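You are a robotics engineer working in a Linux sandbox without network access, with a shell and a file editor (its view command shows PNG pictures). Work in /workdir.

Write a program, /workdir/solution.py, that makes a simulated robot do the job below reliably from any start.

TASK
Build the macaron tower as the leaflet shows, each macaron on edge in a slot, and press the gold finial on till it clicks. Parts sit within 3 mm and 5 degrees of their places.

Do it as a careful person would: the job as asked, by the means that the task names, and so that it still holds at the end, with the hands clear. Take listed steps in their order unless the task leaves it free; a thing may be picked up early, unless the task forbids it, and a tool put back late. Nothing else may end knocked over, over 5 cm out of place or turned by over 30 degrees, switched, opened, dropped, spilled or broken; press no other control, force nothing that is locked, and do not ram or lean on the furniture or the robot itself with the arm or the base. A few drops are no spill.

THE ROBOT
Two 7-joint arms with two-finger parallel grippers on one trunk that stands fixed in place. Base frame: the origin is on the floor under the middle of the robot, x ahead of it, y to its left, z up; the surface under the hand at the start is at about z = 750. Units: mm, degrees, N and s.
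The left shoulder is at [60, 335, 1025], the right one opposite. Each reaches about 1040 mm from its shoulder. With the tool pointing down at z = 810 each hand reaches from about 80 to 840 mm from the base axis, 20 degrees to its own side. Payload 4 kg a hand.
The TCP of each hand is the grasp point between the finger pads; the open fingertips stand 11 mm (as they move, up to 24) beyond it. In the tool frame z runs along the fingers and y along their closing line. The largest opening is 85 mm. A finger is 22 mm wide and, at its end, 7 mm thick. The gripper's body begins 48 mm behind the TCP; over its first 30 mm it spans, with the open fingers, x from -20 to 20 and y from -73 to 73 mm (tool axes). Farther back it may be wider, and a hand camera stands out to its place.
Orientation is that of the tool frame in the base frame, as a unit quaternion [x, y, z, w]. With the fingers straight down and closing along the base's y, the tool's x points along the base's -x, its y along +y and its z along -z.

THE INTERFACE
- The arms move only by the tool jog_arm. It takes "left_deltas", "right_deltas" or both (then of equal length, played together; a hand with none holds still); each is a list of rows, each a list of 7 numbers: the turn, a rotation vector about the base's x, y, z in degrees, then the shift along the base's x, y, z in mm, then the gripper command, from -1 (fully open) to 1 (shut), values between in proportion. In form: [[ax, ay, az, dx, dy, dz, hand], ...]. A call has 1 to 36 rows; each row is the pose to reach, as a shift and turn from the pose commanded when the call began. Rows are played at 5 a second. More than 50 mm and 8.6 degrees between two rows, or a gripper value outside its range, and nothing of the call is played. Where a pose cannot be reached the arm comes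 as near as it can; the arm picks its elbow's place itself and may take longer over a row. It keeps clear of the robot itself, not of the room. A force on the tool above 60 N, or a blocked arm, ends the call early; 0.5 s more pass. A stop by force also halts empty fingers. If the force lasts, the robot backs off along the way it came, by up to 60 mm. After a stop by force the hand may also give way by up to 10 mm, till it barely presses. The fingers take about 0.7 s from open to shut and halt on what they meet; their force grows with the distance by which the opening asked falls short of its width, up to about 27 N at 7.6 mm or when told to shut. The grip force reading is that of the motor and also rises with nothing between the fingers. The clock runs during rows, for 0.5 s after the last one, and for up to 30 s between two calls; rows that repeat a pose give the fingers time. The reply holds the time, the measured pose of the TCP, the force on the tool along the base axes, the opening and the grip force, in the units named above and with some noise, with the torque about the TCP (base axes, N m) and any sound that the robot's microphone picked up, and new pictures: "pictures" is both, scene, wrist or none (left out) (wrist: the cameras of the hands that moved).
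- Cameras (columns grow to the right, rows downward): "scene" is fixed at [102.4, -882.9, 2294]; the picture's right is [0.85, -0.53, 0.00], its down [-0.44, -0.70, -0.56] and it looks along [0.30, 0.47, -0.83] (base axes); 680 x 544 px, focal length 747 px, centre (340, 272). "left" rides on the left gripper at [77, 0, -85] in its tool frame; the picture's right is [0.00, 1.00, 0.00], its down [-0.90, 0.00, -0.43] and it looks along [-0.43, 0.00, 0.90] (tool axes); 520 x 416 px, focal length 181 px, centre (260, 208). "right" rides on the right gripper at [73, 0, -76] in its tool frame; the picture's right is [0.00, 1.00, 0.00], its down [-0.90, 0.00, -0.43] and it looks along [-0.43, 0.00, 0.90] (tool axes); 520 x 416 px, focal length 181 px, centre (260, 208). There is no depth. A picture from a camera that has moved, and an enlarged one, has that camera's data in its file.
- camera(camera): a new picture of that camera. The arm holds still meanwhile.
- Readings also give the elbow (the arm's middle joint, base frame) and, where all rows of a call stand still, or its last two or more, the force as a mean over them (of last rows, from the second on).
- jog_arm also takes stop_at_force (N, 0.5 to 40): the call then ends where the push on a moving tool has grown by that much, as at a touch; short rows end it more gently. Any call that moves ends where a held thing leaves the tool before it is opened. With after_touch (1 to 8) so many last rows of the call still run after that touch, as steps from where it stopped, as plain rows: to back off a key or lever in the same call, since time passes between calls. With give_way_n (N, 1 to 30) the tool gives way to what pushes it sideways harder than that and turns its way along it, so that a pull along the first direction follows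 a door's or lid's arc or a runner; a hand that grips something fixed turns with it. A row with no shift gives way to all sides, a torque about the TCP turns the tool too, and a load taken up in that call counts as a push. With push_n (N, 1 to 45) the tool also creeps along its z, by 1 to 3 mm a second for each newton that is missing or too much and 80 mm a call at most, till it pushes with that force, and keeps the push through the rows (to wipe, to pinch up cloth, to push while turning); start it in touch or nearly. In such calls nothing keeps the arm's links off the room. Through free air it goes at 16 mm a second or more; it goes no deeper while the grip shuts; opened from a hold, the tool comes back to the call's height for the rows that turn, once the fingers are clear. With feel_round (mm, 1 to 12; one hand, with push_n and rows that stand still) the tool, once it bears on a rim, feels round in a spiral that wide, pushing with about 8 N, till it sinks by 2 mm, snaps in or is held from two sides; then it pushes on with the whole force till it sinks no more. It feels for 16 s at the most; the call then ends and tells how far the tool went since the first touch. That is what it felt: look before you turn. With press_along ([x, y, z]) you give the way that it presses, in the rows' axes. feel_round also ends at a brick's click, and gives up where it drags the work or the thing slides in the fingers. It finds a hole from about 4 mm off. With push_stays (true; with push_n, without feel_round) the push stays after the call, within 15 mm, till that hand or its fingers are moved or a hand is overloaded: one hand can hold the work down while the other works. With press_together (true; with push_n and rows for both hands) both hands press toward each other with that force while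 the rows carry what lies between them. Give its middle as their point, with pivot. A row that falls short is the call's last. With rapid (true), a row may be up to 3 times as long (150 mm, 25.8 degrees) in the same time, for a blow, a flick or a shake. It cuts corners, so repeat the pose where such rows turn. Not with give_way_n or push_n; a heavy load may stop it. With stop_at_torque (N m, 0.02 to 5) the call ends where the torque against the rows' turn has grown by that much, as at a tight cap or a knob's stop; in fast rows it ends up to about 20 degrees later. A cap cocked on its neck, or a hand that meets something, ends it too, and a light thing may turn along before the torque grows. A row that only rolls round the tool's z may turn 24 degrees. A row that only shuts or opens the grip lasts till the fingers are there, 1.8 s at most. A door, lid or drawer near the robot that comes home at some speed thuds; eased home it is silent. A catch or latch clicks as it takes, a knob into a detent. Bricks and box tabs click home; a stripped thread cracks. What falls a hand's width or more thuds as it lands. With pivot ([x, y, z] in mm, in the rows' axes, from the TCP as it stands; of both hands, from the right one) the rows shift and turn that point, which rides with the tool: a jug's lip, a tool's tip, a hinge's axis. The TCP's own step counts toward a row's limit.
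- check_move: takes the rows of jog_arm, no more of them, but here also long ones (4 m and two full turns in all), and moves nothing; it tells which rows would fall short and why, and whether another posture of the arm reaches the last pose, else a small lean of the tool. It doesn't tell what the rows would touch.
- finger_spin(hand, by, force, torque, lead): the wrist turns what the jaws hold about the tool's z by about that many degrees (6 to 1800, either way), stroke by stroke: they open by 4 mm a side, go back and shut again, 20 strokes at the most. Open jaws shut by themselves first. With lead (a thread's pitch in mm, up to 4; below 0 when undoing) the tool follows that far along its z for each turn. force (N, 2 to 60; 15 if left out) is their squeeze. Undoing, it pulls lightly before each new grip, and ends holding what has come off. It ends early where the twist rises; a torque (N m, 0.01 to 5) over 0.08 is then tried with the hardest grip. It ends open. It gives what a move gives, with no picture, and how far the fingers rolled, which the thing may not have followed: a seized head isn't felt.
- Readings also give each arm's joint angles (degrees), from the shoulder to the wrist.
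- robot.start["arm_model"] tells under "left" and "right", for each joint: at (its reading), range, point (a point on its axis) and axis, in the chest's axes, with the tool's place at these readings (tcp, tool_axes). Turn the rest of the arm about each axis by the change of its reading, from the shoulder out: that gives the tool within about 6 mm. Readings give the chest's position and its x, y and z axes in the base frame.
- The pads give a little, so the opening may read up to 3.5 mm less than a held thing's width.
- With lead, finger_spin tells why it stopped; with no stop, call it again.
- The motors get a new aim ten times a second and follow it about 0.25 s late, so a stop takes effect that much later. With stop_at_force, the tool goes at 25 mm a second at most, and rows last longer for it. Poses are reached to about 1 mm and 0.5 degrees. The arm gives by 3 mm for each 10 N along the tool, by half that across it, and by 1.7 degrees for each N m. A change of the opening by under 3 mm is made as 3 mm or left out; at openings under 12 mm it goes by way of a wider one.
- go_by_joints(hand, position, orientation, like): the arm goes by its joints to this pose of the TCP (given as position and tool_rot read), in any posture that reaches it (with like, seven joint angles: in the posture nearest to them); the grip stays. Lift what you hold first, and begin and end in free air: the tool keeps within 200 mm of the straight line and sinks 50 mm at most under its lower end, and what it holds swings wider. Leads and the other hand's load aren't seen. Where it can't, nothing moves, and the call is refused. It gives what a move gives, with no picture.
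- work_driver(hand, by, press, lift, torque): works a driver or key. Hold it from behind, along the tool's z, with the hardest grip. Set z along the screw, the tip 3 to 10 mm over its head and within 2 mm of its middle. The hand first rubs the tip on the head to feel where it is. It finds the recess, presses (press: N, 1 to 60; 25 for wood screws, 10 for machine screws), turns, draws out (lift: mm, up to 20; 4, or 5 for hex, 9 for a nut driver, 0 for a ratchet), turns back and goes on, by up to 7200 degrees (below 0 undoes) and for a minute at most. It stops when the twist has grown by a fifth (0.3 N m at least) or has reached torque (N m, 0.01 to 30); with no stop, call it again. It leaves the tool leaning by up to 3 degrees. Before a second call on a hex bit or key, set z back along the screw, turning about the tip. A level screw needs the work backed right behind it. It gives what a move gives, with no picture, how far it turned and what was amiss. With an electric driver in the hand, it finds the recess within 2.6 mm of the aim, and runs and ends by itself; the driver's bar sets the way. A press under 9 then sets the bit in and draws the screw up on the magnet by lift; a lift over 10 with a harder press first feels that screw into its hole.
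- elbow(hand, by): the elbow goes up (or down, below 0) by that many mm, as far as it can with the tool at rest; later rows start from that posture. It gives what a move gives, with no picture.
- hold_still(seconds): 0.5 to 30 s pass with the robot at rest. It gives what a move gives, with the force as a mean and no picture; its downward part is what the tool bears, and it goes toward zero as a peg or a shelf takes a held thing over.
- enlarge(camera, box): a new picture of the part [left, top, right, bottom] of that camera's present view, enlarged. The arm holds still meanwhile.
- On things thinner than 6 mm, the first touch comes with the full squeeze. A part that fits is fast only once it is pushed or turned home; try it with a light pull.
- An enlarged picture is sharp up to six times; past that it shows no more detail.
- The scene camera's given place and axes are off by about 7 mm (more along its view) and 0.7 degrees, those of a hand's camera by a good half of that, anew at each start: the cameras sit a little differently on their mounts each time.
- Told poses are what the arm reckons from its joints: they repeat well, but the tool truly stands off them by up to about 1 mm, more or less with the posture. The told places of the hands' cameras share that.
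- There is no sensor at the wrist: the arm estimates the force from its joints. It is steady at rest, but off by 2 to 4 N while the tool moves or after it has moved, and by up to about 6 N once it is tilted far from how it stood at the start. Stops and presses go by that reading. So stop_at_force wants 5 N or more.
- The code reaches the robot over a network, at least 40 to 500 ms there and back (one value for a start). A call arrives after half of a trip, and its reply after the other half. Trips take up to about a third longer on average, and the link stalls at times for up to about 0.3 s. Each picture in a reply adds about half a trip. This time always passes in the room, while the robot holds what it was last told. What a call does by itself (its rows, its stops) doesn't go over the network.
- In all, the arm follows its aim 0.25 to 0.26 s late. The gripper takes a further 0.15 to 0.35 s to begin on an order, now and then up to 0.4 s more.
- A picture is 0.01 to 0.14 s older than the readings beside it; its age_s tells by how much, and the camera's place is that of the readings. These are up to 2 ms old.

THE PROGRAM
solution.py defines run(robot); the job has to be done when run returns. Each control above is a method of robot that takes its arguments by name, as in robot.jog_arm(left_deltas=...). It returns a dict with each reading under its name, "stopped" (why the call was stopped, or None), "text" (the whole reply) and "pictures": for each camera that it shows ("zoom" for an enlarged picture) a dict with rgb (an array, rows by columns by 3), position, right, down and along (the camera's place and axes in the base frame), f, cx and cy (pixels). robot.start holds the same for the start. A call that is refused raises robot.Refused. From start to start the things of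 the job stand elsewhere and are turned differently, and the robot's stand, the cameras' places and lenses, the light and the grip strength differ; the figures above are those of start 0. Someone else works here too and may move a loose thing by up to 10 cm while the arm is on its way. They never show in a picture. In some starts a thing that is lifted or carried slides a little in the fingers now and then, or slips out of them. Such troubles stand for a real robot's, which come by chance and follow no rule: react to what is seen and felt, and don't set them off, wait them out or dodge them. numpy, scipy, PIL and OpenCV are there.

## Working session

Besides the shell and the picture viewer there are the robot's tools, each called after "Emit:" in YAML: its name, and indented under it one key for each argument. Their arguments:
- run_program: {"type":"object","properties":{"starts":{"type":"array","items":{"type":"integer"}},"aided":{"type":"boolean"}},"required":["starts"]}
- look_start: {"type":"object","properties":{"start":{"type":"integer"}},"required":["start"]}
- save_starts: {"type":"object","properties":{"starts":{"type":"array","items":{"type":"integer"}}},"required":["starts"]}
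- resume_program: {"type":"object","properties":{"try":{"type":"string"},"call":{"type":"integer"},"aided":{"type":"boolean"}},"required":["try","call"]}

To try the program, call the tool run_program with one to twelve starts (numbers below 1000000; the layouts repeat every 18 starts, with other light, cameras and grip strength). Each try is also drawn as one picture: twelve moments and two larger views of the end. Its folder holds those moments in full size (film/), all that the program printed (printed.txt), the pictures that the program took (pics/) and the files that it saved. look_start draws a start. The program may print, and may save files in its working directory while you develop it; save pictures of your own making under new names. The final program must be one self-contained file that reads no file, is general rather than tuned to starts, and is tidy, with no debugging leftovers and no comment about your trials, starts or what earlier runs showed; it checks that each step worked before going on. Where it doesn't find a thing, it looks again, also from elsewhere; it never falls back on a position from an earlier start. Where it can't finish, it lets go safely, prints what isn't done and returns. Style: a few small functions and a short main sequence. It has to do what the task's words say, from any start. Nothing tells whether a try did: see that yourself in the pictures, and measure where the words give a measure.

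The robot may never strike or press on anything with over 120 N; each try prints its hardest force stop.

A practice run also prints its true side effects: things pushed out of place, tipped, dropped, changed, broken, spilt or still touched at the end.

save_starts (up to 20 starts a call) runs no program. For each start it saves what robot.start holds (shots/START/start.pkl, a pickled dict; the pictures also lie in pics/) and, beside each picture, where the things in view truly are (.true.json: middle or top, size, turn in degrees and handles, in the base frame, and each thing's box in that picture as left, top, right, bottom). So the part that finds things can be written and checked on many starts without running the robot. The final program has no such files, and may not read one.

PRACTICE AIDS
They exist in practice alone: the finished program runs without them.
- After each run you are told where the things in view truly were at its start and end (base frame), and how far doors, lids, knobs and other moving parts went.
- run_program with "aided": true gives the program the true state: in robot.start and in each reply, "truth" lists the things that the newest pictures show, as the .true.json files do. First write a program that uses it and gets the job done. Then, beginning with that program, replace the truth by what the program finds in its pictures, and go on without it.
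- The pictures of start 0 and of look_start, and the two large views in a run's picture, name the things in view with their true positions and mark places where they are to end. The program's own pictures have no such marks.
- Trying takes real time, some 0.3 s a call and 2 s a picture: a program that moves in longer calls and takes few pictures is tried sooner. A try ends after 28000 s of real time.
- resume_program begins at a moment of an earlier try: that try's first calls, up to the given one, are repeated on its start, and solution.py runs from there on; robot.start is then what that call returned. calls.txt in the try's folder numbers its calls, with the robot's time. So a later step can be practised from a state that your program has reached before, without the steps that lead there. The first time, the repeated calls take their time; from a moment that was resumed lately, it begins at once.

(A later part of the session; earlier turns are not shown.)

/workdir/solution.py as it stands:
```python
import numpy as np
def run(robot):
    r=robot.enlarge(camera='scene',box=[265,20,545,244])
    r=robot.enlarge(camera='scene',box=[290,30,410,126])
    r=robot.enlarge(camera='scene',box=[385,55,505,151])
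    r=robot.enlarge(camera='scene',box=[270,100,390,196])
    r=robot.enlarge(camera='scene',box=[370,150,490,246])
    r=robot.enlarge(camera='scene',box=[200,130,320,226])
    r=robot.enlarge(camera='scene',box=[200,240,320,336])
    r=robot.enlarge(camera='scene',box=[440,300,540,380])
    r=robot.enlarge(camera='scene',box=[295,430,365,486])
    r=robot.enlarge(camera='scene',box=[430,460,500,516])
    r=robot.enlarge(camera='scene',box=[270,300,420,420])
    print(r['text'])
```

View /workdir/tmp/a.png

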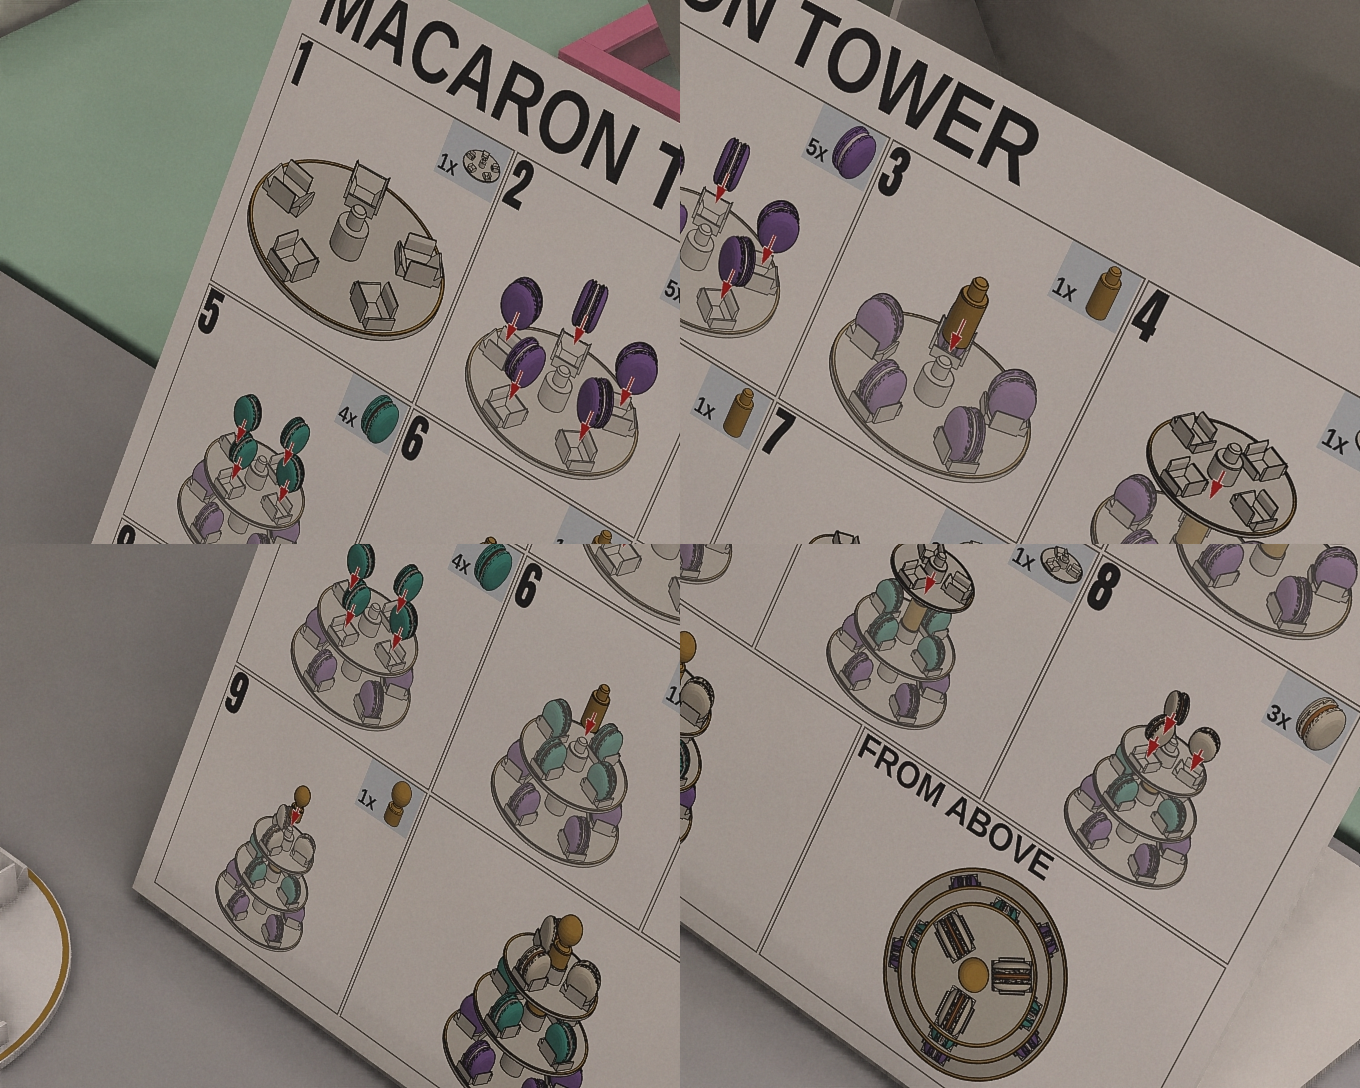

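View /workdir/tmp/b.png

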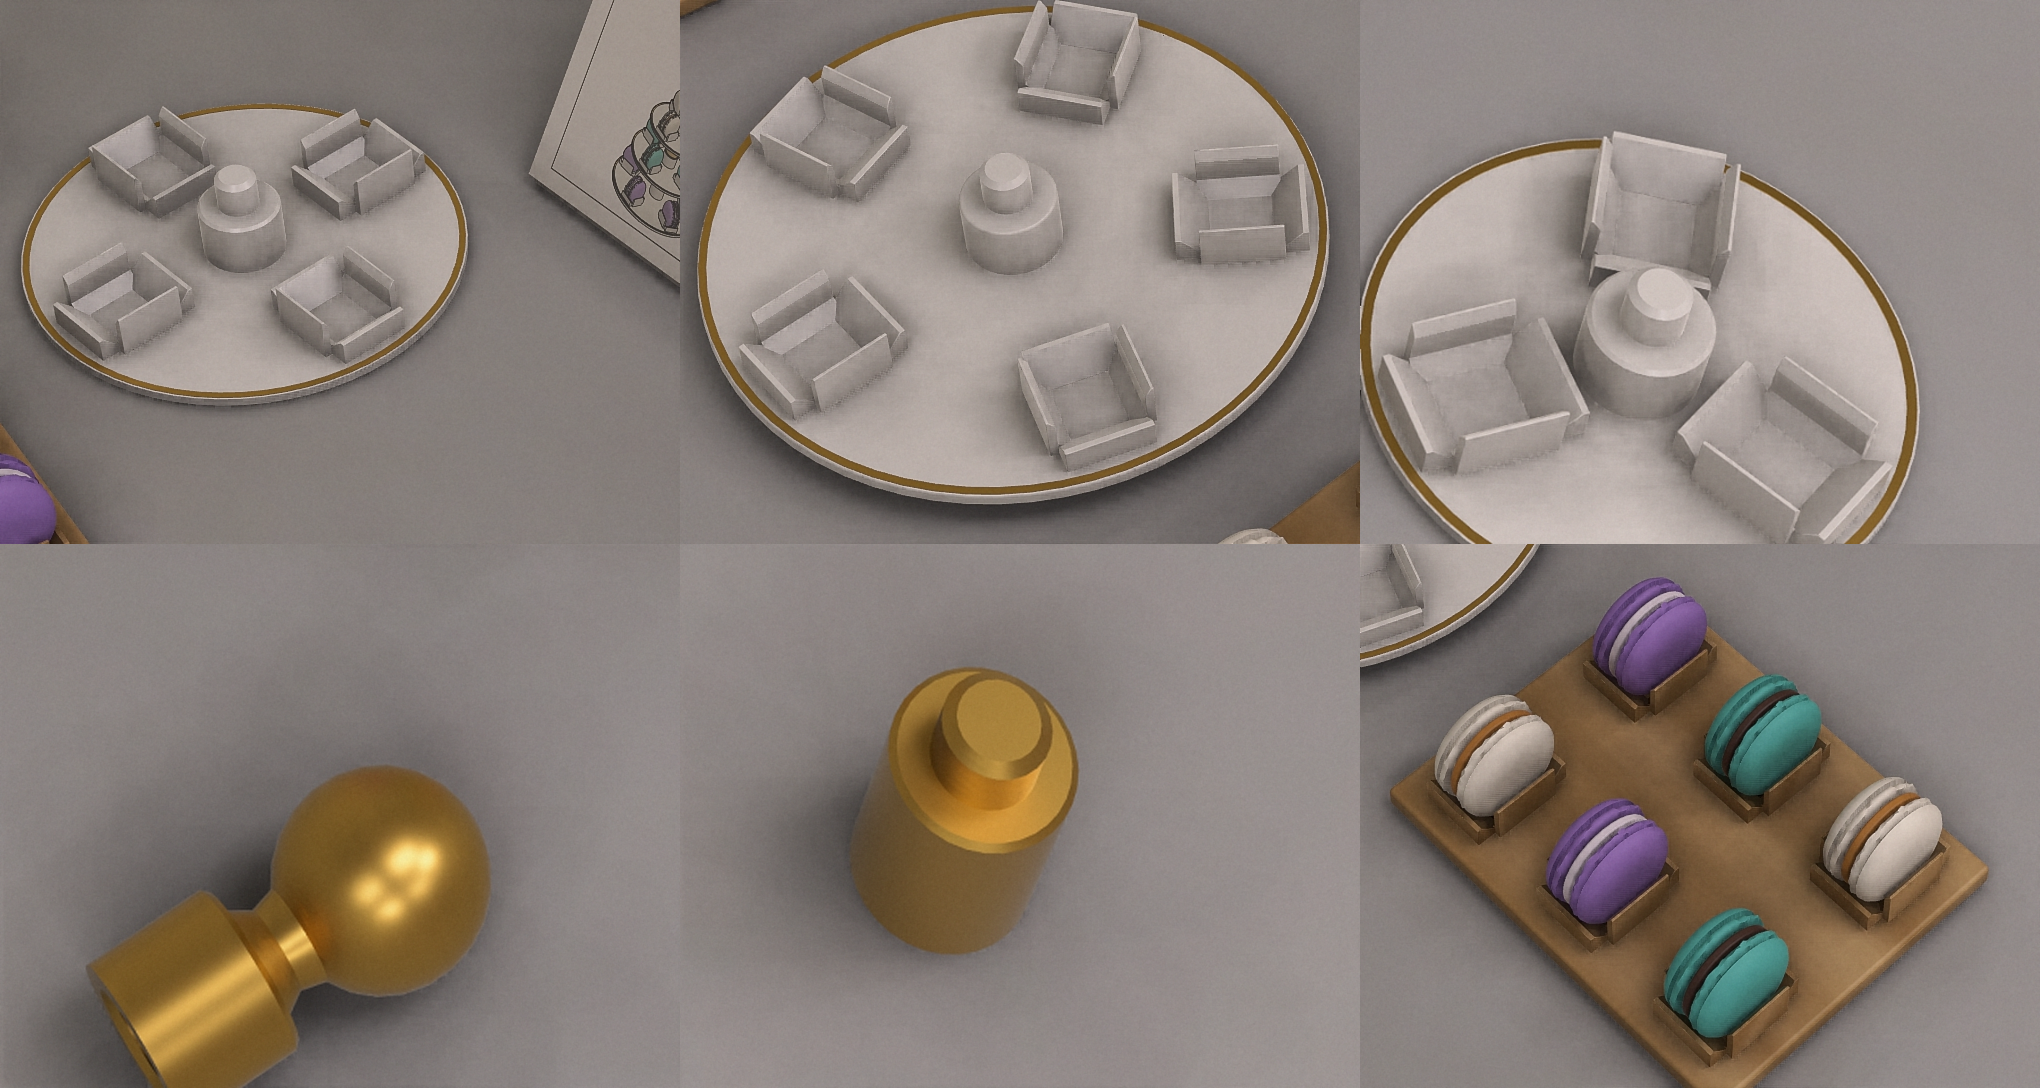

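```bash
cd /workdir; mkdir -p dev; cat > dev/lib0.py <<'EOF'
import numpy as np, pickle, os, time
from scipy.spatial.transform import Rotation as Rot
def Rz(d): return Rot.from_euler('z',d,degrees=True).as_matrix()
def Ry(d): return Rot.from_euler('y',d,degrees=True).as_matrix()
DOWN=np.diag([-1.,1,-1])
def ori(yaw=0,lean=0):
    # lean>0: fingers point ahead (camera underneath)
    return Rz(yaw)@Ry(-lean)@DOWN
class Arm:
    def __init__(s,robot,side):
        s.robot=robot; s.side=side; s.r=robot.start; s.g=-1
    @property
    def p(s): return np.array(s.r[s.side+'_position'])
    @property
    def R(s): return Rot.from_quat(s.r[s.side+'_tool_rot']).as_matrix()
    def rows(s,p=None,R=None,g=None,step=40,astep=8,hold=1):
        p=s.p if p is None else np.array(p,float); R=s.R if R is None else R
        g=s.g if g is None else g
        rv=np.degrees(Rot.from_matrix(R@s.R.T).as_rotvec()); d=p-s.p
        n=int(max(1,np.ceil(np.linalg.norm(d)/step),np.ceil(np.linalg.norm(rv)/astep)))
        return [[*(rv*min(1,k/n)),*(d*min(1,k/n)),g] for k in range(1,n+1+hold)]
    def move(s,p=None,R=None,g=None,step=40,astep=8,hold=1,**kw):
        rows=s.rows(p,R,g,step,astep,hold)
        if g is not None: s.g=g
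        t=time.time()
        s.r=s.robot.jog_arm(**{s.side+'_deltas':[[float(x) for x in r] for r in rows]},**kw)
        print(s.side,'->',None if p is None else np.round(p,1),'at',s.p,'t',s.r['t'],'F',s.r[s.side+'_wrist_force'],'gap',s.r[s.side+'_finger_gap'],s.r[s.side+'_grip_force'],'q',s.r[s.side+'_joint angles'],s.r['stopped'],'rt %.1f'%(time.time()-t))
        return s.r
    def gap(s,mm,n=3):
        return s.move(g=1-2*mm/85.,hold=n)
LOG=[]
def keep(name,r,arm=None):
    d={k:v for k,v in r.items()}
    d['name']=name
    if arm: d['p']=arm.p; d['R']=arm.R; d['side']=arm.side; d['gap']=arm.r[arm.side+'_finger_gap']
    LOG.append(d)
def save():
    pickle.dump(LOG,open('log.pkl','wb'))
def project(c,P):
    d=np.asarray(P,float)-c['position']; z=d@c['along']
    return np.stack([c['cx']+c['f']*(d@c['right'])/z,c['cy']+c['f']*(d@c['down'])/z],-1)
def zoom(robot,cam,c,P,k):
    u,v=project(c,P); H,W=c['rgb'].shape[:2]
    w,h=W/k/2,H/k/2
    u=min(max(u,w),W-w); v=min(max(v,h),H-h)
    return robot.enlarge(camera=cam,box=[int(round(x)) for x in (u-w,v-h,u+w,v+h)])
EOF
cat dev/lib0.py > solution.py; cat >> solution.py <<'EOF'
def run(robot):
    print(os.getcwd(), os.listdir('.'), [m for m in dir(robot) if m[0]!='_'])
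    L=Arm(robot,'left'); R=Arm(robot,'right')
    L.move([430,420,1050],ori())
    R.move([600,0,950],ori())
    t=time.time(); r=robot.camera(camera='right'); print('rt',time.time()-t); keep('a',r,R); print(r['text'], r.keys(), r.get('truth'))
    c=r['pictures']['right']
    t=time.time(); z=zoom(robot,'right',c,[696,36,770],2.2); keep('az',z,R);  print('rt',time.time()-t); print(z['text'],z.keys(), {k:v for k,v in z['pictures']['zoom'].items() if k!='rgb'},z['pictures']['zoom']['rgb'].shape)
    R.move([700,36,1000],ori(0,50))
    r=robot.camera(camera='right'); keep('b',r,R)
    R.move([560,-360,900],ori())
    r=robot.camera(camera='right'); keep('c',r,R); print(r.get('truth'))
    c=r['pictures']['right']
    z=zoom(robot,'right',c,[550,-335,770],4); keep('cz',z,R); print(z.get('truth'))
    R.move([650,-180,860],ori())
    r=robot.camera(camera='right'); keep('d',r,R)
    R.gap(40)
    r=robot.camera(camera='right'); keep('e',r,R)
    print(robot.check_move(right_deltas=R.rows([867,-319,800],ori(),step=1000))['text'])
    print(robot.check_move(right_deltas=R.rows([867,-319,800],ori(0,20),step=1000)))
    save()
EOF
```

```text
(no output)
```

Emit:
run_program:
  starts: [11]
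  aided: true

```text
start 11: the program ran to its end; ended at 16 s after 15 calls; force stops 0; side effects: none; picture: runs/004_start11/film.png
truly, at the start (base frame, mm): tower base middle [696.0, 36.0, 773.0], turned -92.0 degrees; tower column middle [815.0, 423.0, 776.0], turned -82.0 degrees; large tier middle [857.0, 292.0, 768.0], turned -89.0 degrees; tower column middle [666.0, -437.0, 776.0], turned 85.0 degrees; small tier middle [867.0, -319.0, 768.0], turned 2.0 degrees; purple macaron middle [644.0, 343.0, 780.0], turned -10.0 degrees; purple macaron middle [653.0, -180.0, 780.0], turned 0.0 degrees; purple macaron middle [697.0, 216.0, 780.0], turned -10.0 degrees; purple macaron middle [727.0, -122.0, 780.0], turned 0.0 degrees; purple macaron middle [624.0, 229.0, 780.0], turned -10.0 degrees; teal macaron middle [727.0, -180.0, 780.0], turned 0.0 degrees; teal macaron middle [634.0, 286.0, 780.0], turned -10.0 degrees; teal macaron middle [717.0, 331.0, 780.0], turned -10.0 degrees; teal macaron middle [653.0, -238.0, 780.0], turned 0.0 degrees; white macaron middle [653.0, -122.0, 780.0], turned 0.0 degrees; white macaron middle [707.0, 273.0, 780.0], turned -10.0 degrees
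truly, at the end (base frame, mm): tower base middle [696.0, 36.0, 773.0], turned -92.0 degrees; tower column middle [815.0, 423.0, 776.0], turned -82.0 degrees; large tier middle [857.0, 292.0, 768.0], turned -89.0 degrees; tower column middle [666.0, -437.0, 776.0], turned 85.0 degrees; small tier middle [867.0, -319.0, 768.0], turned 2.0 degrees; purple macaron middle [644.0, 343.0, 780.0], turned -10.0 degrees; purple macaron middle [653.0, -180.0, 780.0], turned 0.0 degrees; purple macaron middle [697.0, 216.0, 780.0], turned -10.0 degrees; purple macaron middle [727.0, -122.0, 780.0], turned 0.0 degrees; purple macaron middle [624.0, 229.0, 780.0], turned -10.0 degrees; teal macaron middle [727.0, -180.0, 780.0], turned 0.0 degrees; teal macaron middle [634.0, 286.0, 780.0], turned -10.0 degrees; teal macaron middle [717.0, 331.0, 780.0], turned -10.0 degrees; teal macaron middle [653.0, -238.0, 780.0], turned 0.0 degrees; white macaron middle [653.0, -122.0, 780.0], turned 0.0 degrees; white macaron middle [707.0, 273.0, 780.0], turned -10.0 degrees
 the last pose from here; it does with the tool turned by [0.0, -30.0, 0.0] degrees about the base axes)
{'stopped': None, 'text': 'every row is in reach', 'every row is in reach': '', 'truth': [{'name': 'tower base', 'centre': [696.0, 36.0, 773.0], 'size': [194.0, 194.0, 47.0], 'yaw': -92.0, 'tilt': 0, 'foot_top_z': [750.0, 797.0]}, {'name': 'tower column', 'centre': [815.0, 423.0, 776.0], 'size': [26.0, 26.0, 53.0], 'yaw': -82.0, 'tilt': 0, 'foot_top_z': [750.0, 803.0]}, {'name': 'large tier', 'centre': [857.0, 292.0, 768.0], 'size': [162.0, 162.0, 37.0], 'yaw': -89.0, 'tilt': 0, 'foot_top_z': [750.0, 787.0]}, {'name': 'tower column', 'centre': [666.0, -437.0, 776.0], 'size': [26.0, 26.0, 53.0], 'yaw': 85.0, 'tilt':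 0, 'foot_top_z': [750.0, 803.0]}, {'name': 'small tier', 'centre': [867.0, -319.0, 768.0], 'size': [132.0, 132.0, 37.0], 'yaw': 2.0, 'tilt': 0, 'foot_top_z': [750.0, 787.0]}, {'name': 'purple macaron', 'centre': [644.0, 343.0, 780.0], 'size': [40.0, 40.0, 26.0], 'yaw': -10.0, 'tilt': 90, 'foot_top_z': [760.0, 800.0]}, {'name': 'purple macaron', 'centre': [653.0, -180.0, 780.0], 'size': [40.0, 40.0, 26.0], 'yaw': 0.0, 'tilt': 90, 'foot_top_z': [760.0, 800.0]}, {'name': 'purple macaron', 'centre': [697.0, 216.0, 780.0], 'size': [40.0, 40.0, 26.0], 'yaw': -10.0, 'tilt': 90, 'foot_top_z': [760.0, 800.0]}, {'name': 'purple macaron', 'centre': [727.0, -122.0, 780.0], 'size': [40.0, 40.0, 26.0], 'yaw': 0.0, 'tilt': 90, 'foot_top_z': [760.0, 800.0]}, {'name': 'purple macaron', 'centre': [624.0, 229.0, 780.0], 'size': [40.0, 40.0, 26.0], 'yaw': -10.0, 'tilt': 90, 'foot_top_z': [760.0, 800.0]}, {'name': 'teal macaron', 'centre': [727.0, -180.0, 780.0], 'size': [40.0, 40.0, 26.0], 'yaw': 0.0, 'tilt': 90, 'foot_top_z': [760.0, 800.0]}, {'name': 'teal macaron', 'centre': [634.0, 286.0, 780.0], 'size': [40.0, 40.0, 26.0], 'yaw': -10.0, 'tilt': 90, 'foot_top_z': [760.0, 800.0]}, {'name': 'teal macaron', 'centre': [717.0, 331.0, 780.0], 'size': [40.0, 40.0, 26.0], 'yaw': -10.0, 'tilt': 90, 'foot_top_z': [760.0, 800.0]}, {'name': 'teal macaron', 'centre': [653.0, -238.0, 780.0], 'size': [40.0, 40.0, 26.0], 'yaw': 0.0, 'tilt': 90, 'foot_top_z': [760.0, 800.0]}, {'name': 'white macaron', 'centre': [653.0, -122.0, 780.0], 'size': [40.0, 40.0, 26.0], 'yaw': 0.0, 'tilt': 90, 'foot_top_z': [760.0, 800.0]}, {'name': 'white macaron', 'centre': [707.0, 273.0, 780.0], 'size': [40.0, 40.0, 26.0], 'yaw': -10.0, 'tilt': 90, 'foot_top_z': [760.0, 800.0]}], 'pictures': {}}
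```

```bash
cd /workdir; ls runs/004_start11 runs/004_start11/pics; cut -c1-700 runs/004_start11/printed.txt; cat > dev/sheet.py <<'EOF'
import sys,glob
from PIL import Image, ImageDraw
def sheet(files,out,cols=3,scale=1):
    ims=[Image.open(f).convert('RGB') for f in files]
    w=int(max(i.width for i in ims)*scale);h=int(max(i.height for i in ims)*scale)
    W=Image.new('RGB',(w*cols,h*((len(ims)+cols-1)//cols)))
    for k,(i,f) in enumerate(zip(ims,files)):
        i=i.resize((int(i.width*scale),int(i.height*scale)),Image.LANCZOS)
        ImageDraw.Draw(i).text((3,3),f.split('/')[-1],fill=(255,255,0))
        W.paste(i,(w*(k%cols),h*(k//cols)))
    W.save(out)
if __name__=='__main__':
    sheet(sys.argv[4:],sys.argv[1],int(sys.argv[2]),float(sys.argv[3]))
EOF
python3 dev/sheet.py tmp/a.png 3 1.2 $(ls runs/004_start11/pics/*.png | grep -v 000_)
```

```text
runs/004_start11:
calls.txt
film
film.png
log.pkl
pics
printed.txt
solution.py

runs/004_start11/pics:
000_left.json
000_left.png
000_right.json
000_right.png
000_scene.json
000_scene.png
004_right.json
004_right.png
005_zoom.json
005_zoom.png
007_right.json
007_right.png
010_right.json
010_right.png
011_zoom.json
011_zoom.png
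013_right.json
013_right.png
015_right.json
015_right.png
/workdir/runs/004_start11 ['.link', 'solution.py', 'printed.txt', 'pics'] ['Refused', 'start']
left -> [ 430  420 1050] at [ 429.8  420.3 1049.9] t 2.6 F [-2.1, 0.0, 0.1] gap 85.1 0.0 q [-59.0, 19.8, -61.4, 92.7, 17.6, 78.0, 175.4] None rt 1.3
right -> [600   0 950] at [ 5.997e+02 -1.000e-01  9.493e+02] t 5.2 F [-0.3, 1.5, 0.4] gap 85.1 0.1 q [15.7, 57.1, -50.6, 46.1, 40.5, 89.6, 130.4] None rt 1.3
rt 0.5290179252624512
taken dict_keys(['stopped', 'text', 'taken', 'truth', 'pictures']) [{'name': 'tower base', 'centre': [696.0, 36.0, 773.0], 'size': [194.0, 194.0, 47.0], 'yaw': -92.0, 'tilt': 0, 'foot_top_z': [750.0, 797.0]}, {'name': 'tower column', 'centre': [815.0, 423.0, 776.0], 'size': [26.0, 26.0, 53.0], 'yaw': -82.0, 'tilt': 0, 'foot_top_z': [750.0, 803.0]}, {'name': 'large tier', 'centre': [857.0, 292.0, 768.0], 'size': [162.0, 162.0, 37.0], 'yaw': -89.0, 'tilt': 0, 'foot_top_z': [750.0, 787.0]}, {'name': 'tower column', 'centre': [666.0, -437.0, 776.0], 'size': [26.0, 26.0, 53.0], 'yaw': 85.0, 'tilt': 0, 'foot_top_z': [750.0, 803.0]}, {'name': 'small tier', 'centre': [867.0, -319.0, 768.0], 'size': 
rt 0.35373759269714355
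2.19 times; it has an f, cx and cy of its own dict_keys(['stopped', 'text', '2.19 times; it has an f, cx and cy of its own', 'truth', 'pictures']) {'position': array([5.2270e+02, 5.0000e-01, 1.0346e+03]), 'right': array([1.4e-03, 1.0e+00, 2.0e-04]), 'down': array([ 0.9027, -0.0014,  0.4304]), 'along': array([ 4.304e-01, -4.000e-04, -9.027e-01]), 'f': 396.6, 'cx': 215.0, 'cy': 154.2, 'age_s': 0.038} (416, 520, 3)
right -> [ 700   36 1000] at [700.5  36.5 999.9] t 7.8 F [-1.0, 0.9, -0.7] gap 85.1 0.1 q [25.1, 43.8, -31.6, 78.1, 81.6, 51.3, 87.3] None rt 1.0
right -> [ 560 -360  900] at [ 559.6 -360.9  900.8] t 10.9 F [-0.8, 3.7, -0.7] gap 85.1 0.0 q [-33.4, 45.0, -53.6, 86.8, 38.0, 67.6, 153.0] None rt 1.2
[{'name': 'tower base', 'centre': [696.0, 36.0, 773.0], 'size': [194.0, 194.0, 47.0], 'yaw': -92.0, 'tilt': 0, 'foot_top_z': [750.0, 797.0]}, {'name': 'tower column', 'centre': [815.0, 423.0, 776.0], 'size': [26.0, 26.0, 53.0], 'yaw': -82.0, 'tilt': 0, 'foot_top_z': [750.0, 803.0]}, {'name': 'large tier', 'centre': [857.0, 292.0, 768.0], 'size': [162.0, 162.0, 37.0], 'yaw': -89.0, 'tilt': 0, 'foot_top_z': [750.0, 787.0]}, {'name': 'tower column', 'centre': [666.0, -437.0, 776.0], 'size': [26.0, 26.0, 53.0], 'yaw': 85.0, 'tilt': 0, 'foot_top_z': [750.0, 803.0]}, {'name': 'small tier', 'centre': [867.0, -319.0, 768.0], 'size': [132.0, 132.0, 37.0], 'yaw': 2.0, 'tilt': 0, 'foot_top_z': [750.0, 
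[{'name': 'tower base', 'centre': [696.0, 36.0, 773.0], 'size': [194.0, 194.0, 47.0], 'yaw': -92.0, 'tilt': 0, 'foot_top_z': [750.0, 797.0]}, {'name': 'tower column', 'centre': [815.0, 423.0, 776.0], 'size': [26.0, 26.0, 53.0], 'yaw': -82.0, 'tilt': 0, 'foot_top_z': [750.0, 803.0]}, {'name': 'large tier', 'centre': [857.0, 292.0, 768.0], 'size': [162.0, 162.0, 37.0], 'yaw': -89.0, 'tilt': 0, 'foot_top_z': [750.0, 787.0]}, {'name': 'tower column', 'centre': [666.0, -437.0, 776.0], 'size': [26.0, 26.0, 53.0], 'yaw': 85.0, 'tilt': 0, 'foot_top_z': [750.0, 803.0]}, {'name': 'small tier', 'centre': [867.0, -319.0, 768.0], 'size': [132.0, 132.0, 37.0], 'yaw': 2.0, 'tilt': 0, 'foot_top_z': [750.0, 
right -> [ 650 -180  860] at [ 649.9 -179.8  859.6] t 13.3 F [-1.4, -0.6, 0.2] gap 85.1 0.0 q [-4.9, 58.2, -47.0, 62.7, 40.4, 74.4, 142.6] None rt 0.6
right -> None at [ 649.7 -179.3  859.7] t 15.5 F [-0.9, 0.9, 0.3] gap 39.5 0.2 q [-4.9, 58.1, -47.0, 62.7, 40.4, 74.4, 142.7] None rt 0.9
right hand would fall short: row 1, 2 (row 1: joint 4, 7 at its end (1 is at the shoulder); short by 101.0 mm and 0.0 degrees; no clear posture reaches the last pose from here; it does with the tool turned by [0.0, -30.0, 0.0] degrees about the base axes)
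{'stopped': None, 'text': 'every row is in reach', 'every row is in reach': '', 'truth': [{'name': 'tower base', 'centre': [696.0, 36.0, 773.0], 'size': [194.0, 194.0, 47.0], 'yaw': -92.0, 'tilt': 0, 'foot_top_z': [750.0, 797.0]}, {'name': 'tower column', 'centre': [815.0, 423.0, 776.0], 'size': [26.0, 26.0, 53.0], 'yaw': -82.0, 'tilt': 0, 'foot_top_z': [750.0, 803.0]}, {'name': 'large tier', 'centre': [857.0, 292.0, 768.0], 'size': [162.0, 162.0, 37.0], 'yaw': -89.0, 'tilt': 0, 'foot_top_z': [750.0, 787.0]}, {'name': 'tower column', 'centre': [666.0, -437.0, 776.0], 'size': [26.0, 26.0, 53.0], 'yaw': 85.0, 'tilt': 0, 'foot_top_z': [750.0, 803.0]}, {'name': 'small tier', 'centre': [867.0, -3
```

View /workdir/tmp/a.png

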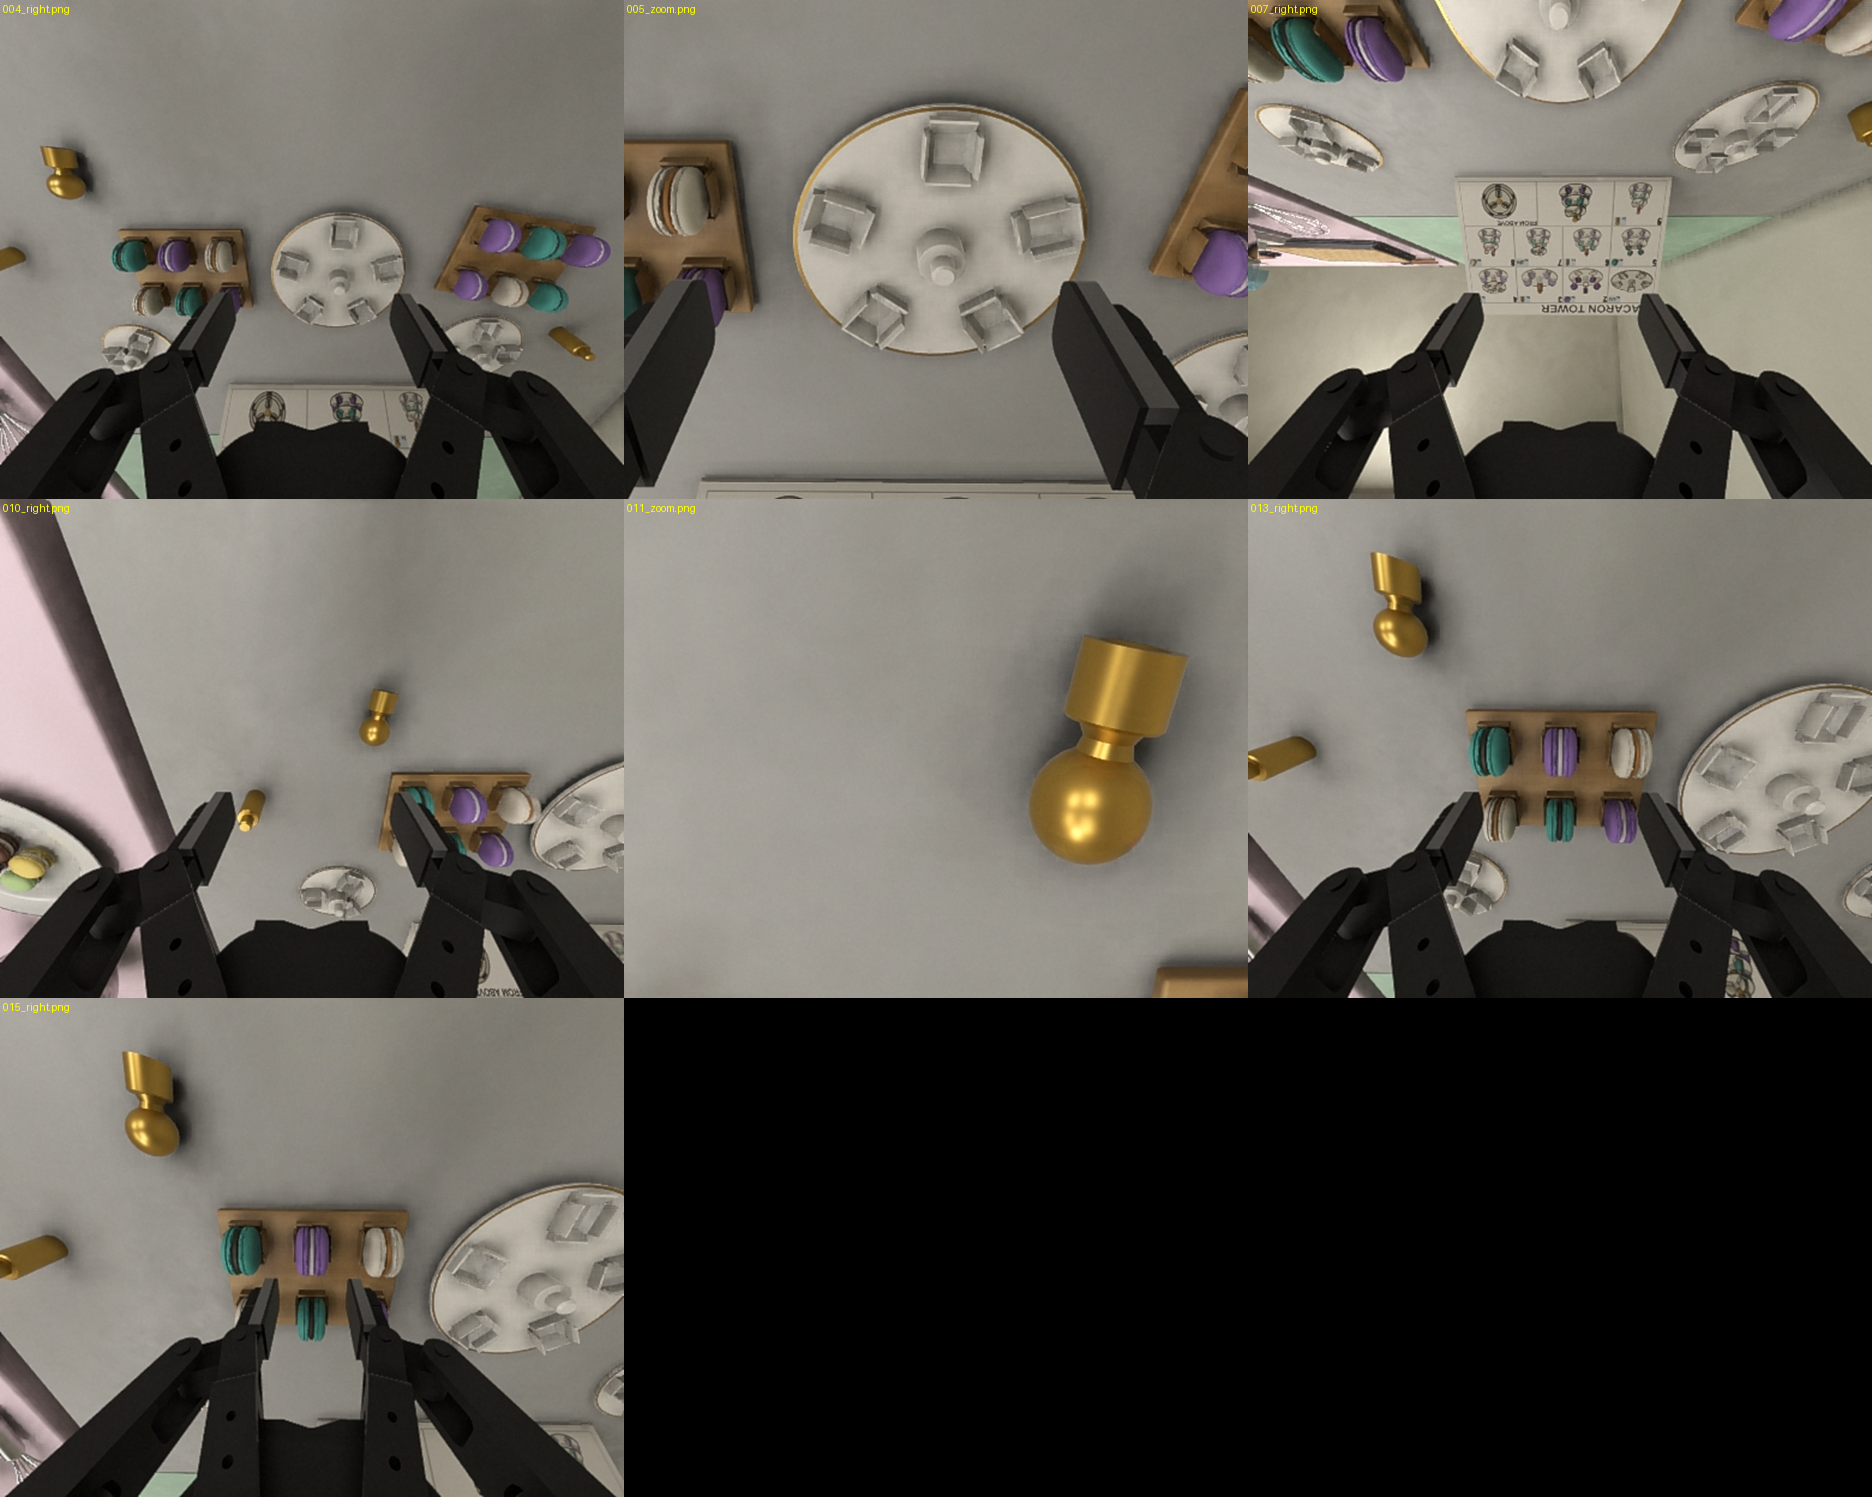

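```bash
cd /workdir; cat >> dev/lib0.py <<'EOF'
def shot(robot,A,name,P,size):
    r=robot.camera(camera=A.side); c=r['pictures'][A.side]; r.pop('truth',None); keep(name,r,A)
    d=(np.array(P)-c['position'])@c['along']
    k=min(6,max(1.05,416/(c['f']*size/d)))
    z=zoom(robot,A.side,c,P,k); z.pop('truth',None); keep(name+'z',z,A)
    return c
def sshot(robot,name,P,k=6):
    z=zoom(robot,'scene',robot.start['pictures']['scene'],P,k); z.pop('truth',None); keep(name,z)
EOF
cat dev/lib0.py > solution.py; cat >> solution.py <<'EOF'
def run(robot):
    L=Arm(robot,'left'); R=Arm(robot,'right')
    L.move([430,420,1050],ori(30))
    B=np.array([696,36,770.])
    def view(A,name,P,size,yaw,lean,dist,back=0):
        O=ori(yaw,lean)
        # P on the camera's axis at dist
        cam=np.array([77,0,-85.]); al=np.array([-0.43+back,0,0.9])
        p=np.array(P)-O@(cam+al*dist)
        A.move(p,O); shot(robot,A,name,P,size)
    view(R,'base0',B,230,0,0,230)
    view(R,'base1',B,230,30,20,230)
    view(R,'base2',B,230,30,35,260)
    view(R,'base3',B,230,-45,10,230)
    view(R,'base4',B,230,-100,-10,230)
    view(R,'base5',B,230,-150,-25,230)
    shot(robot,R,'slot5',[626,33,775],70)
    view(R,'base6',B,230,-150,-45,230)
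    view(R,'base7',B,230,-200,-25,260)
    S=np.array([867,-319,765.])
    view(R,'small0',S,160,-180,-30,220)
    view(R,'small1',S,160,-150,-45,220)
    view(R,'small2',S,160,-210,-45,220)
    F=np.array([556,-305,765.])
    view(R,'fin0',F,90,-180,-25,200)
    view(R,'fin1',F,90,-90,-25,200)
    view(R,'fin2',F,90,-90,20,220)
    C=np.array([666,-437,776.])
    view(R,'col0',C,80,-90,20,200)
    view(R,'col1',C,80,-20,35,220)
    M=np.array([653,-180,780.])
    view(R,'mac0',M,80,0,30,220)
    view(R,'mac1',M,80,0,-25,200)
    view(R,'mac2',[653,-238,780],80,-90,0,200)
    view(R,'small3',S,160,0,35,260)
    # side views of the left hand
    R.move([500,-150,1000],ori(0))
    R.move([560,-60,1000],ori(90-60,0))
    L.move([560,250,900],ori(0))
    R.move([560,-20,960],ori(60,45))
    R.move([560,0,960],ori(90,65))
    shot(robot,R,'hand',[560,250,980],330)
    shot(robot,R,'handtip',[560,250,920],120)
    L.move(None,ori(90))
    shot(robot,R,'hand90',[560,250,980],330)
    shot(robot,R,'hand90tip',[560,250,920],160)
    for g in (40,26,15,0):
        L.gap(g); shot(robot,R,'hand90g%d'%g,[560,250,920],160); shot(robot,L,'own%d'%g,[560,250,890],100)
    save()
EOF
```

```text
(no output)
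```

Emit:
run_program:
  starts: [11]

```text
start 11: the program ran to its end; ended at 86 s after 97 calls; force stops 0; side effects: none; picture: runs/005_start11/film.png
truly, at the start (base frame, mm): tower base middle [696.0, 36.0, 773.0], turned -92.0 degrees; tower column middle [815.0, 423.0, 776.0], turned -82.0 degrees; large tier middle [857.0, 292.0, 768.0], turned -89.0 degrees; tower column middle [666.0, -437.0, 776.0], turned 85.0 degrees; small tier middle [867.0, -319.0, 768.0], turned 2.0 degrees; purple macaron middle [644.0, 343.0, 780.0], turned -10.0 degrees; purple macaron middle [653.0, -180.0, 780.0], turned 0.0 degrees; purple macaron middle [697.0, 216.0, 780.0], turned -10.0 degrees; purple macaron middle [727.0, -122.0, 780.0], turned 0.0 degrees; purple macaron middle [624.0, 229.0, 780.0], turned -10.0 degrees; teal macaron middle [727.0, -180.0, 780.0], turned 0.0 degrees; teal macaron middle [634.0, 286.0, 780.0], turned -10.0 degrees; teal macaron middle [717.0, 331.0, 780.0], turned -10.0 degrees; teal macaron middle [653.0, -238.0, 780.0], turned 0.0 degrees; white macaron middle [653.0, -122.0, 780.0], turned 0.0 degrees; white macaron middle [707.0, 273.0, 780.0], turned -10.0 degrees
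truly, at the end (base frame, mm): tower base middle [696.0, 36.0, 773.0], turned -92.0 degrees; tower column middle [815.0, 423.0, 776.0], turned -82.0 degrees; large tier middle [857.0, 292.0, 768.0], turned -89.0 degrees; tower column middle [666.0, -437.0, 776.0], turned 85.0 degrees; small tier middle [867.0, -319.0, 768.0], turned 2.0 degrees; purple macaron middle [644.0, 343.0, 780.0], turned -10.0 degrees; purple macaron middle [653.0, -180.0, 780.0], turned 0.0 degrees; purple macaron middle [697.0, 216.0, 780.0], turned -10.0 degrees; purple macaron middle [727.0, -122.0, 780.0], turned 0.0 degrees; purple macaron middle [624.0, 229.0, 780.0], turned -10.0 degrees; teal macaron middle [727.0, -180.0, 780.0], turned 0.0 degrees; teal macaron middle [634.0, 286.0, 780.0], turned -10.0 degrees; teal macaron middle [717.0, 331.0, 780.0], turned -10.0 degrees; teal macaron middle [653.0, -238.0, 780.0], turned 0.0 degrees; white macaron middle [653.0, -122.0, 780.0], turned 0.0 degrees; white macaron middle [707.0, 273.0, 780.0], turned -10.0 degrees
7, 55.3, 106.2] None rt 1.6
right -> [ 556.  -249.8  865.2] at [ 555.2 -249.9  865.2] t 41.4 F [-2.7, 1.4, -0.1] gap 85.1 0.1 q [20.0, 40.8, -0.6, 85.8, 21.5, 62.1, 58.2] None rt 0.9
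right -> [ 666.  -396.1  862.2] at [ 666.2 -396.5  862.2] t 43.7 F [-0.7, 1.4, -0.3] gap 85.1 0.0 q [3.9, 50.7, 0.8, 65.4, 20.9, 66.7, 77.7] None rt 0.9
right -> [ 591.5 -409.9  858.5] at [ 591.5 -409.6  858.2] t 46.9 F [0.2, 1.2, 0.6] gap 85.1 0.0 q [25.3, 34.9, 39.6, 121.8, 65.3, -12.3, 93.6] None rt 1.4
right -> [ 581.3 -180.   869.1] at [ 581.2 -179.9  869.4] t 49.4 F [-1.3, 1.9, 1.3] gap 85.1 0.0 q [19.0, 30.0, -4.6, 113.6, 59.3, 15.8, 102.7] None rt 1.1
right -> [ 685.  -180.   869.9] at [ 670.9 -180.4  869.7] t 52.7 F [0.1, 1.6, -0.3] gap 85.1 0.1 q [10.8, 76.8, -23.4, 6.6, 18.4, 114.2, 165.4] None rt 1.5
right -> [ 653. -229.  875.] at [ 653.3 -228.8  875.4] t 56.3 F [-0.7, 2.7, 0.0] gap 85.1 0.1 q [5.2, 48.3, -9.2, 64.9, 7.4, 67.2, 75.8] None rt 1.5
right -> [ 753.  -319.   867.1] at [ 752.5 -318.8  866.9] t 59.9 F [-2.4, 2.1, -0.2] gap 85.1 0.0 q [-10.0, 44.4, -18.5, 89.9, 48.4, 16.7, 137.5] None rt 1.5
right -> [ 500 -150 1000] at [ 499.6 -150.  1000.1] t 62.9 F [0.4, -0.4, -0.2] gap 85.1 0.2 q [-2.3, 30.1, -39.8, 82.3, 19.5, 74.6, 141.4] None rt 1.2
right -> [ 560  -60 1000] at [560.4 -59.4 999.6] t 64.5 F [-1.4, 0.8, -1.1] gap 85.1 0.0 q [9.6, 44.2, -43.3, 59.5, 28.7, 86.0, 163.8] None rt 0.7
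left -> [560 250 900] at [560.1 248.9 899.3] t 66.8 F [-1.6, 0.2, -1.1] gap 85.1 0.1 q [-0.4, 35.8, -15.9, 86.1, 11.0, 59.8, 161.7] None rt 1.0
right -> [560 -20 960] at [560.1 -20.4 960. ] t 69.1 F [0.5, 0.8, 1.5] gap 85.1 0.0 q [-25.0, 47.1, -69.4, 107.4, 60.6, 18.5, 166.9] None rt 1.3
right -> [560   0 960] at [560.8 -11.7 960.1] t 70.8 F [-0.9, -1.2, 1.3] gap 85.1 0.1 q [-27.9, 89.3, -109.6, 103.6, 87.1, 55.2, 175.3] None rt 0.8
left -> None at [560.6 249.4 899.8] t 74.8 F [-0.4, 0.6, 0.1] gap 85.1 0.1 q [13.2, 34.5, 6.8, 86.6, -4.4, 59.3, 84.8] None rt 1.6
left -> None at [560.6 249.4 899.7] t 77.5 F [-0.2, 0.5, 0.2] gap 39.5 0.0 q [13.2, 34.5, 6.8, 86.6, -4.4, 59.3, 84.8] None rt 0.7
left -> None at [560.7 249.5 899.8] t 80.0 F [-0.3, 0.5, 0.0] gap 25.5 0.1 q [13.2, 34.5, 6.8, 86.6, -4.4, 59.3, 84.8] None rt 0.7
left -> None at [560.7 249.5 899.8] t 82.5 F [-0.4, 0.6, 0.2] gap 14.8 0.1 q [13.2, 34.5, 6.8, 86.6, -4.4, 59.3, 84.8] None rt 0.6
left -> None at [560.7 249.5 899.8] t 85.4 F [-0.3, 0.5, 0.3] gap 0.0 18.9 q [13.2, 34.5, 6.8, 86.6, -4.4, 59.3, 84.8] None rt 1.0
```

```bash
cd /workdir; cut -c1-250 runs/005_start11/printed.txt | head -16; Z=($(ls runs/005_start11/pics/*zoom.png)); echo ${#Z[@]}; python3 dev/sheet.py tmp/a.png 4 1 ${Z[@]:0:12}; python3 dev/sheet.py tmp/b.png 4 1 ${Z[@]:12:9};  python3 dev/sheet.py tmp/c.png 4 1 ${Z[@]:21:12}
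```

```text
left -> [ 430  420 1050] at [ 429.8  421.  1050. ] t 2.2 F [-0.1, 0.2, 0.6] gap 85.1 0.0 q [-21.2, 10.8, -8.4, 93.8, 1.3, 75.4, 162.6] None rt 1.0
right -> [674.1  36.  892. ] at [673.5  35.6 891. ] t 5.7 F [-1.4, 1.0, -0.6] gap 85.1 0.0 q [30.5, 76.4, -44.9, 1.6, 44.7, 102.4, 148.4] None rt 1.6
right -> [642.    4.8 877.2] at [642.5   5.  878.5] t 8.3 F [-1.8, 0.2, -0.7] gap 85.1 0.0 q [5.6, 54.8, -51.2, 74.2, 53.9, 53.2, 146.3] None rt 1.0
right -> [597.3 -21.  872.1] at [597.6 -21.  871.9] t 10.3 F [0.8, 1.3, 0.3] gap 85.1 0.0 q [7.8, 40.5, -33.7, 104.4, 82.8, 20.2, 106.5] None rt 0.9
right -> [665.8  66.2 886.3] at [665.3  66.7 886. ] t 13.8 F [-0.9, 1.1, 0.0] gap 85.1 0.1 q [36.0, 75.1, -30.6, 6.3, 39.8, 98.4, 97.6] None rt 1.6
right -> [696.1  36.4 893.9] at [696.8  36.2 894.1] t 16.5 F [-1.4, 2.9, -0.6] gap 85.1 0.0 q [24.1, 67.9, -15.4, 20.4, 6.6, 86.1, 50.4] None rt 1.1
right -> [668.5  20.1 889.8] at [668.1  20.3 890.6] t 19.1 F [0.7, -0.6, 1.3] gap 85.1 0.1 q [29.0, 44.7, -1.5, 74.4, 1.8, 35.7, -0.9] None rt 1.1
right -> [6.347e+02 6.000e-01 8.718e+02] at [634.5   0.9 871. ] t 21.4 F [0.9, 0.9, 0.6] gap 85.1 0.2 q [30.1, 39.4, 0.5, 106.3, 2.2, -10.8, -2.2] None rt 0.8
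right -> [666.5  46.7 919.7] at [666.8  45.5 919.6] t 24.0 F [-0.8, 1.4, -1.8] gap 85.1 0.1 q [54.2, 55.6, 35.9, 51.8, -9.5, 63.6, -52.6] None rt 1.1
right -> [ 825.7 -319.   871.7] at [ 825.5 -318.9  872. ] t 27.5 F [-1.4, 3.1, 0.4] gap 85.1 0.1 q [5.1, 52.0, 9.1, 65.4, -12.0, 33.4, 6.7] None rt 1.4
right -> [ 808.6 -352.7  857.3] at [ 808.3 -352.5  857.3] t 29.7 F [0.1, 0.2, 1.2] gap 85.1 0.1 q [-31.2, 58.5, -35.7, 77.0, -8.5, 17.5, 57.2] None rt 0.9
right -> [ 808.6 -285.3  857.3] at [ 809.  -285.3  857. ] t 32.7 F [0.0, 2.3, -0.3] gap 85.1 0.1 q [44.1, 66.9, 62.6, 77.8, -48.8, 26.3, -15.1] None rt 1.3
right -> [ 524.  -305.   854.9] at [ 523.1 -304.   854.7] t 35.4 F [-0.9, 2.1, 0.5] gap 85.1 0.0 q [14.1, 24.8, 12.8, 125.7, -37.6, 6.2, 33.0] None rt 0.9
right -> [ 556.  -337.   854.9] at [ 557.6 -337.6  855.2] t 39.1 F [-0.5, -0.6, -1.6] gap 85.1 0.0 q [-30.2, 44.3, -24.8, 88.6, -8.7, 55.3, 106.2] None rt 1.6
right -> [ 556.  -249.8  865.2] at [ 555.2 -249.9  865.2] t 41.4 F [-2.7, 1.4, -0.1] gap 85.1 0.1 q [20.0, 40.8, -0.6, 85.8, 21.5, 62.1, 58.2] None rt 0.9
right -> [ 666.  -396.1  862.2] at [ 666.2 -396.5  862.2] t 43.7 F [-0.7, 1.4, -0.3] gap 85.1 0.0 q [3.9, 50.7, 0.8, 65.4, 20.9, 66.7, 77.7] None rt 0.9
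33
```

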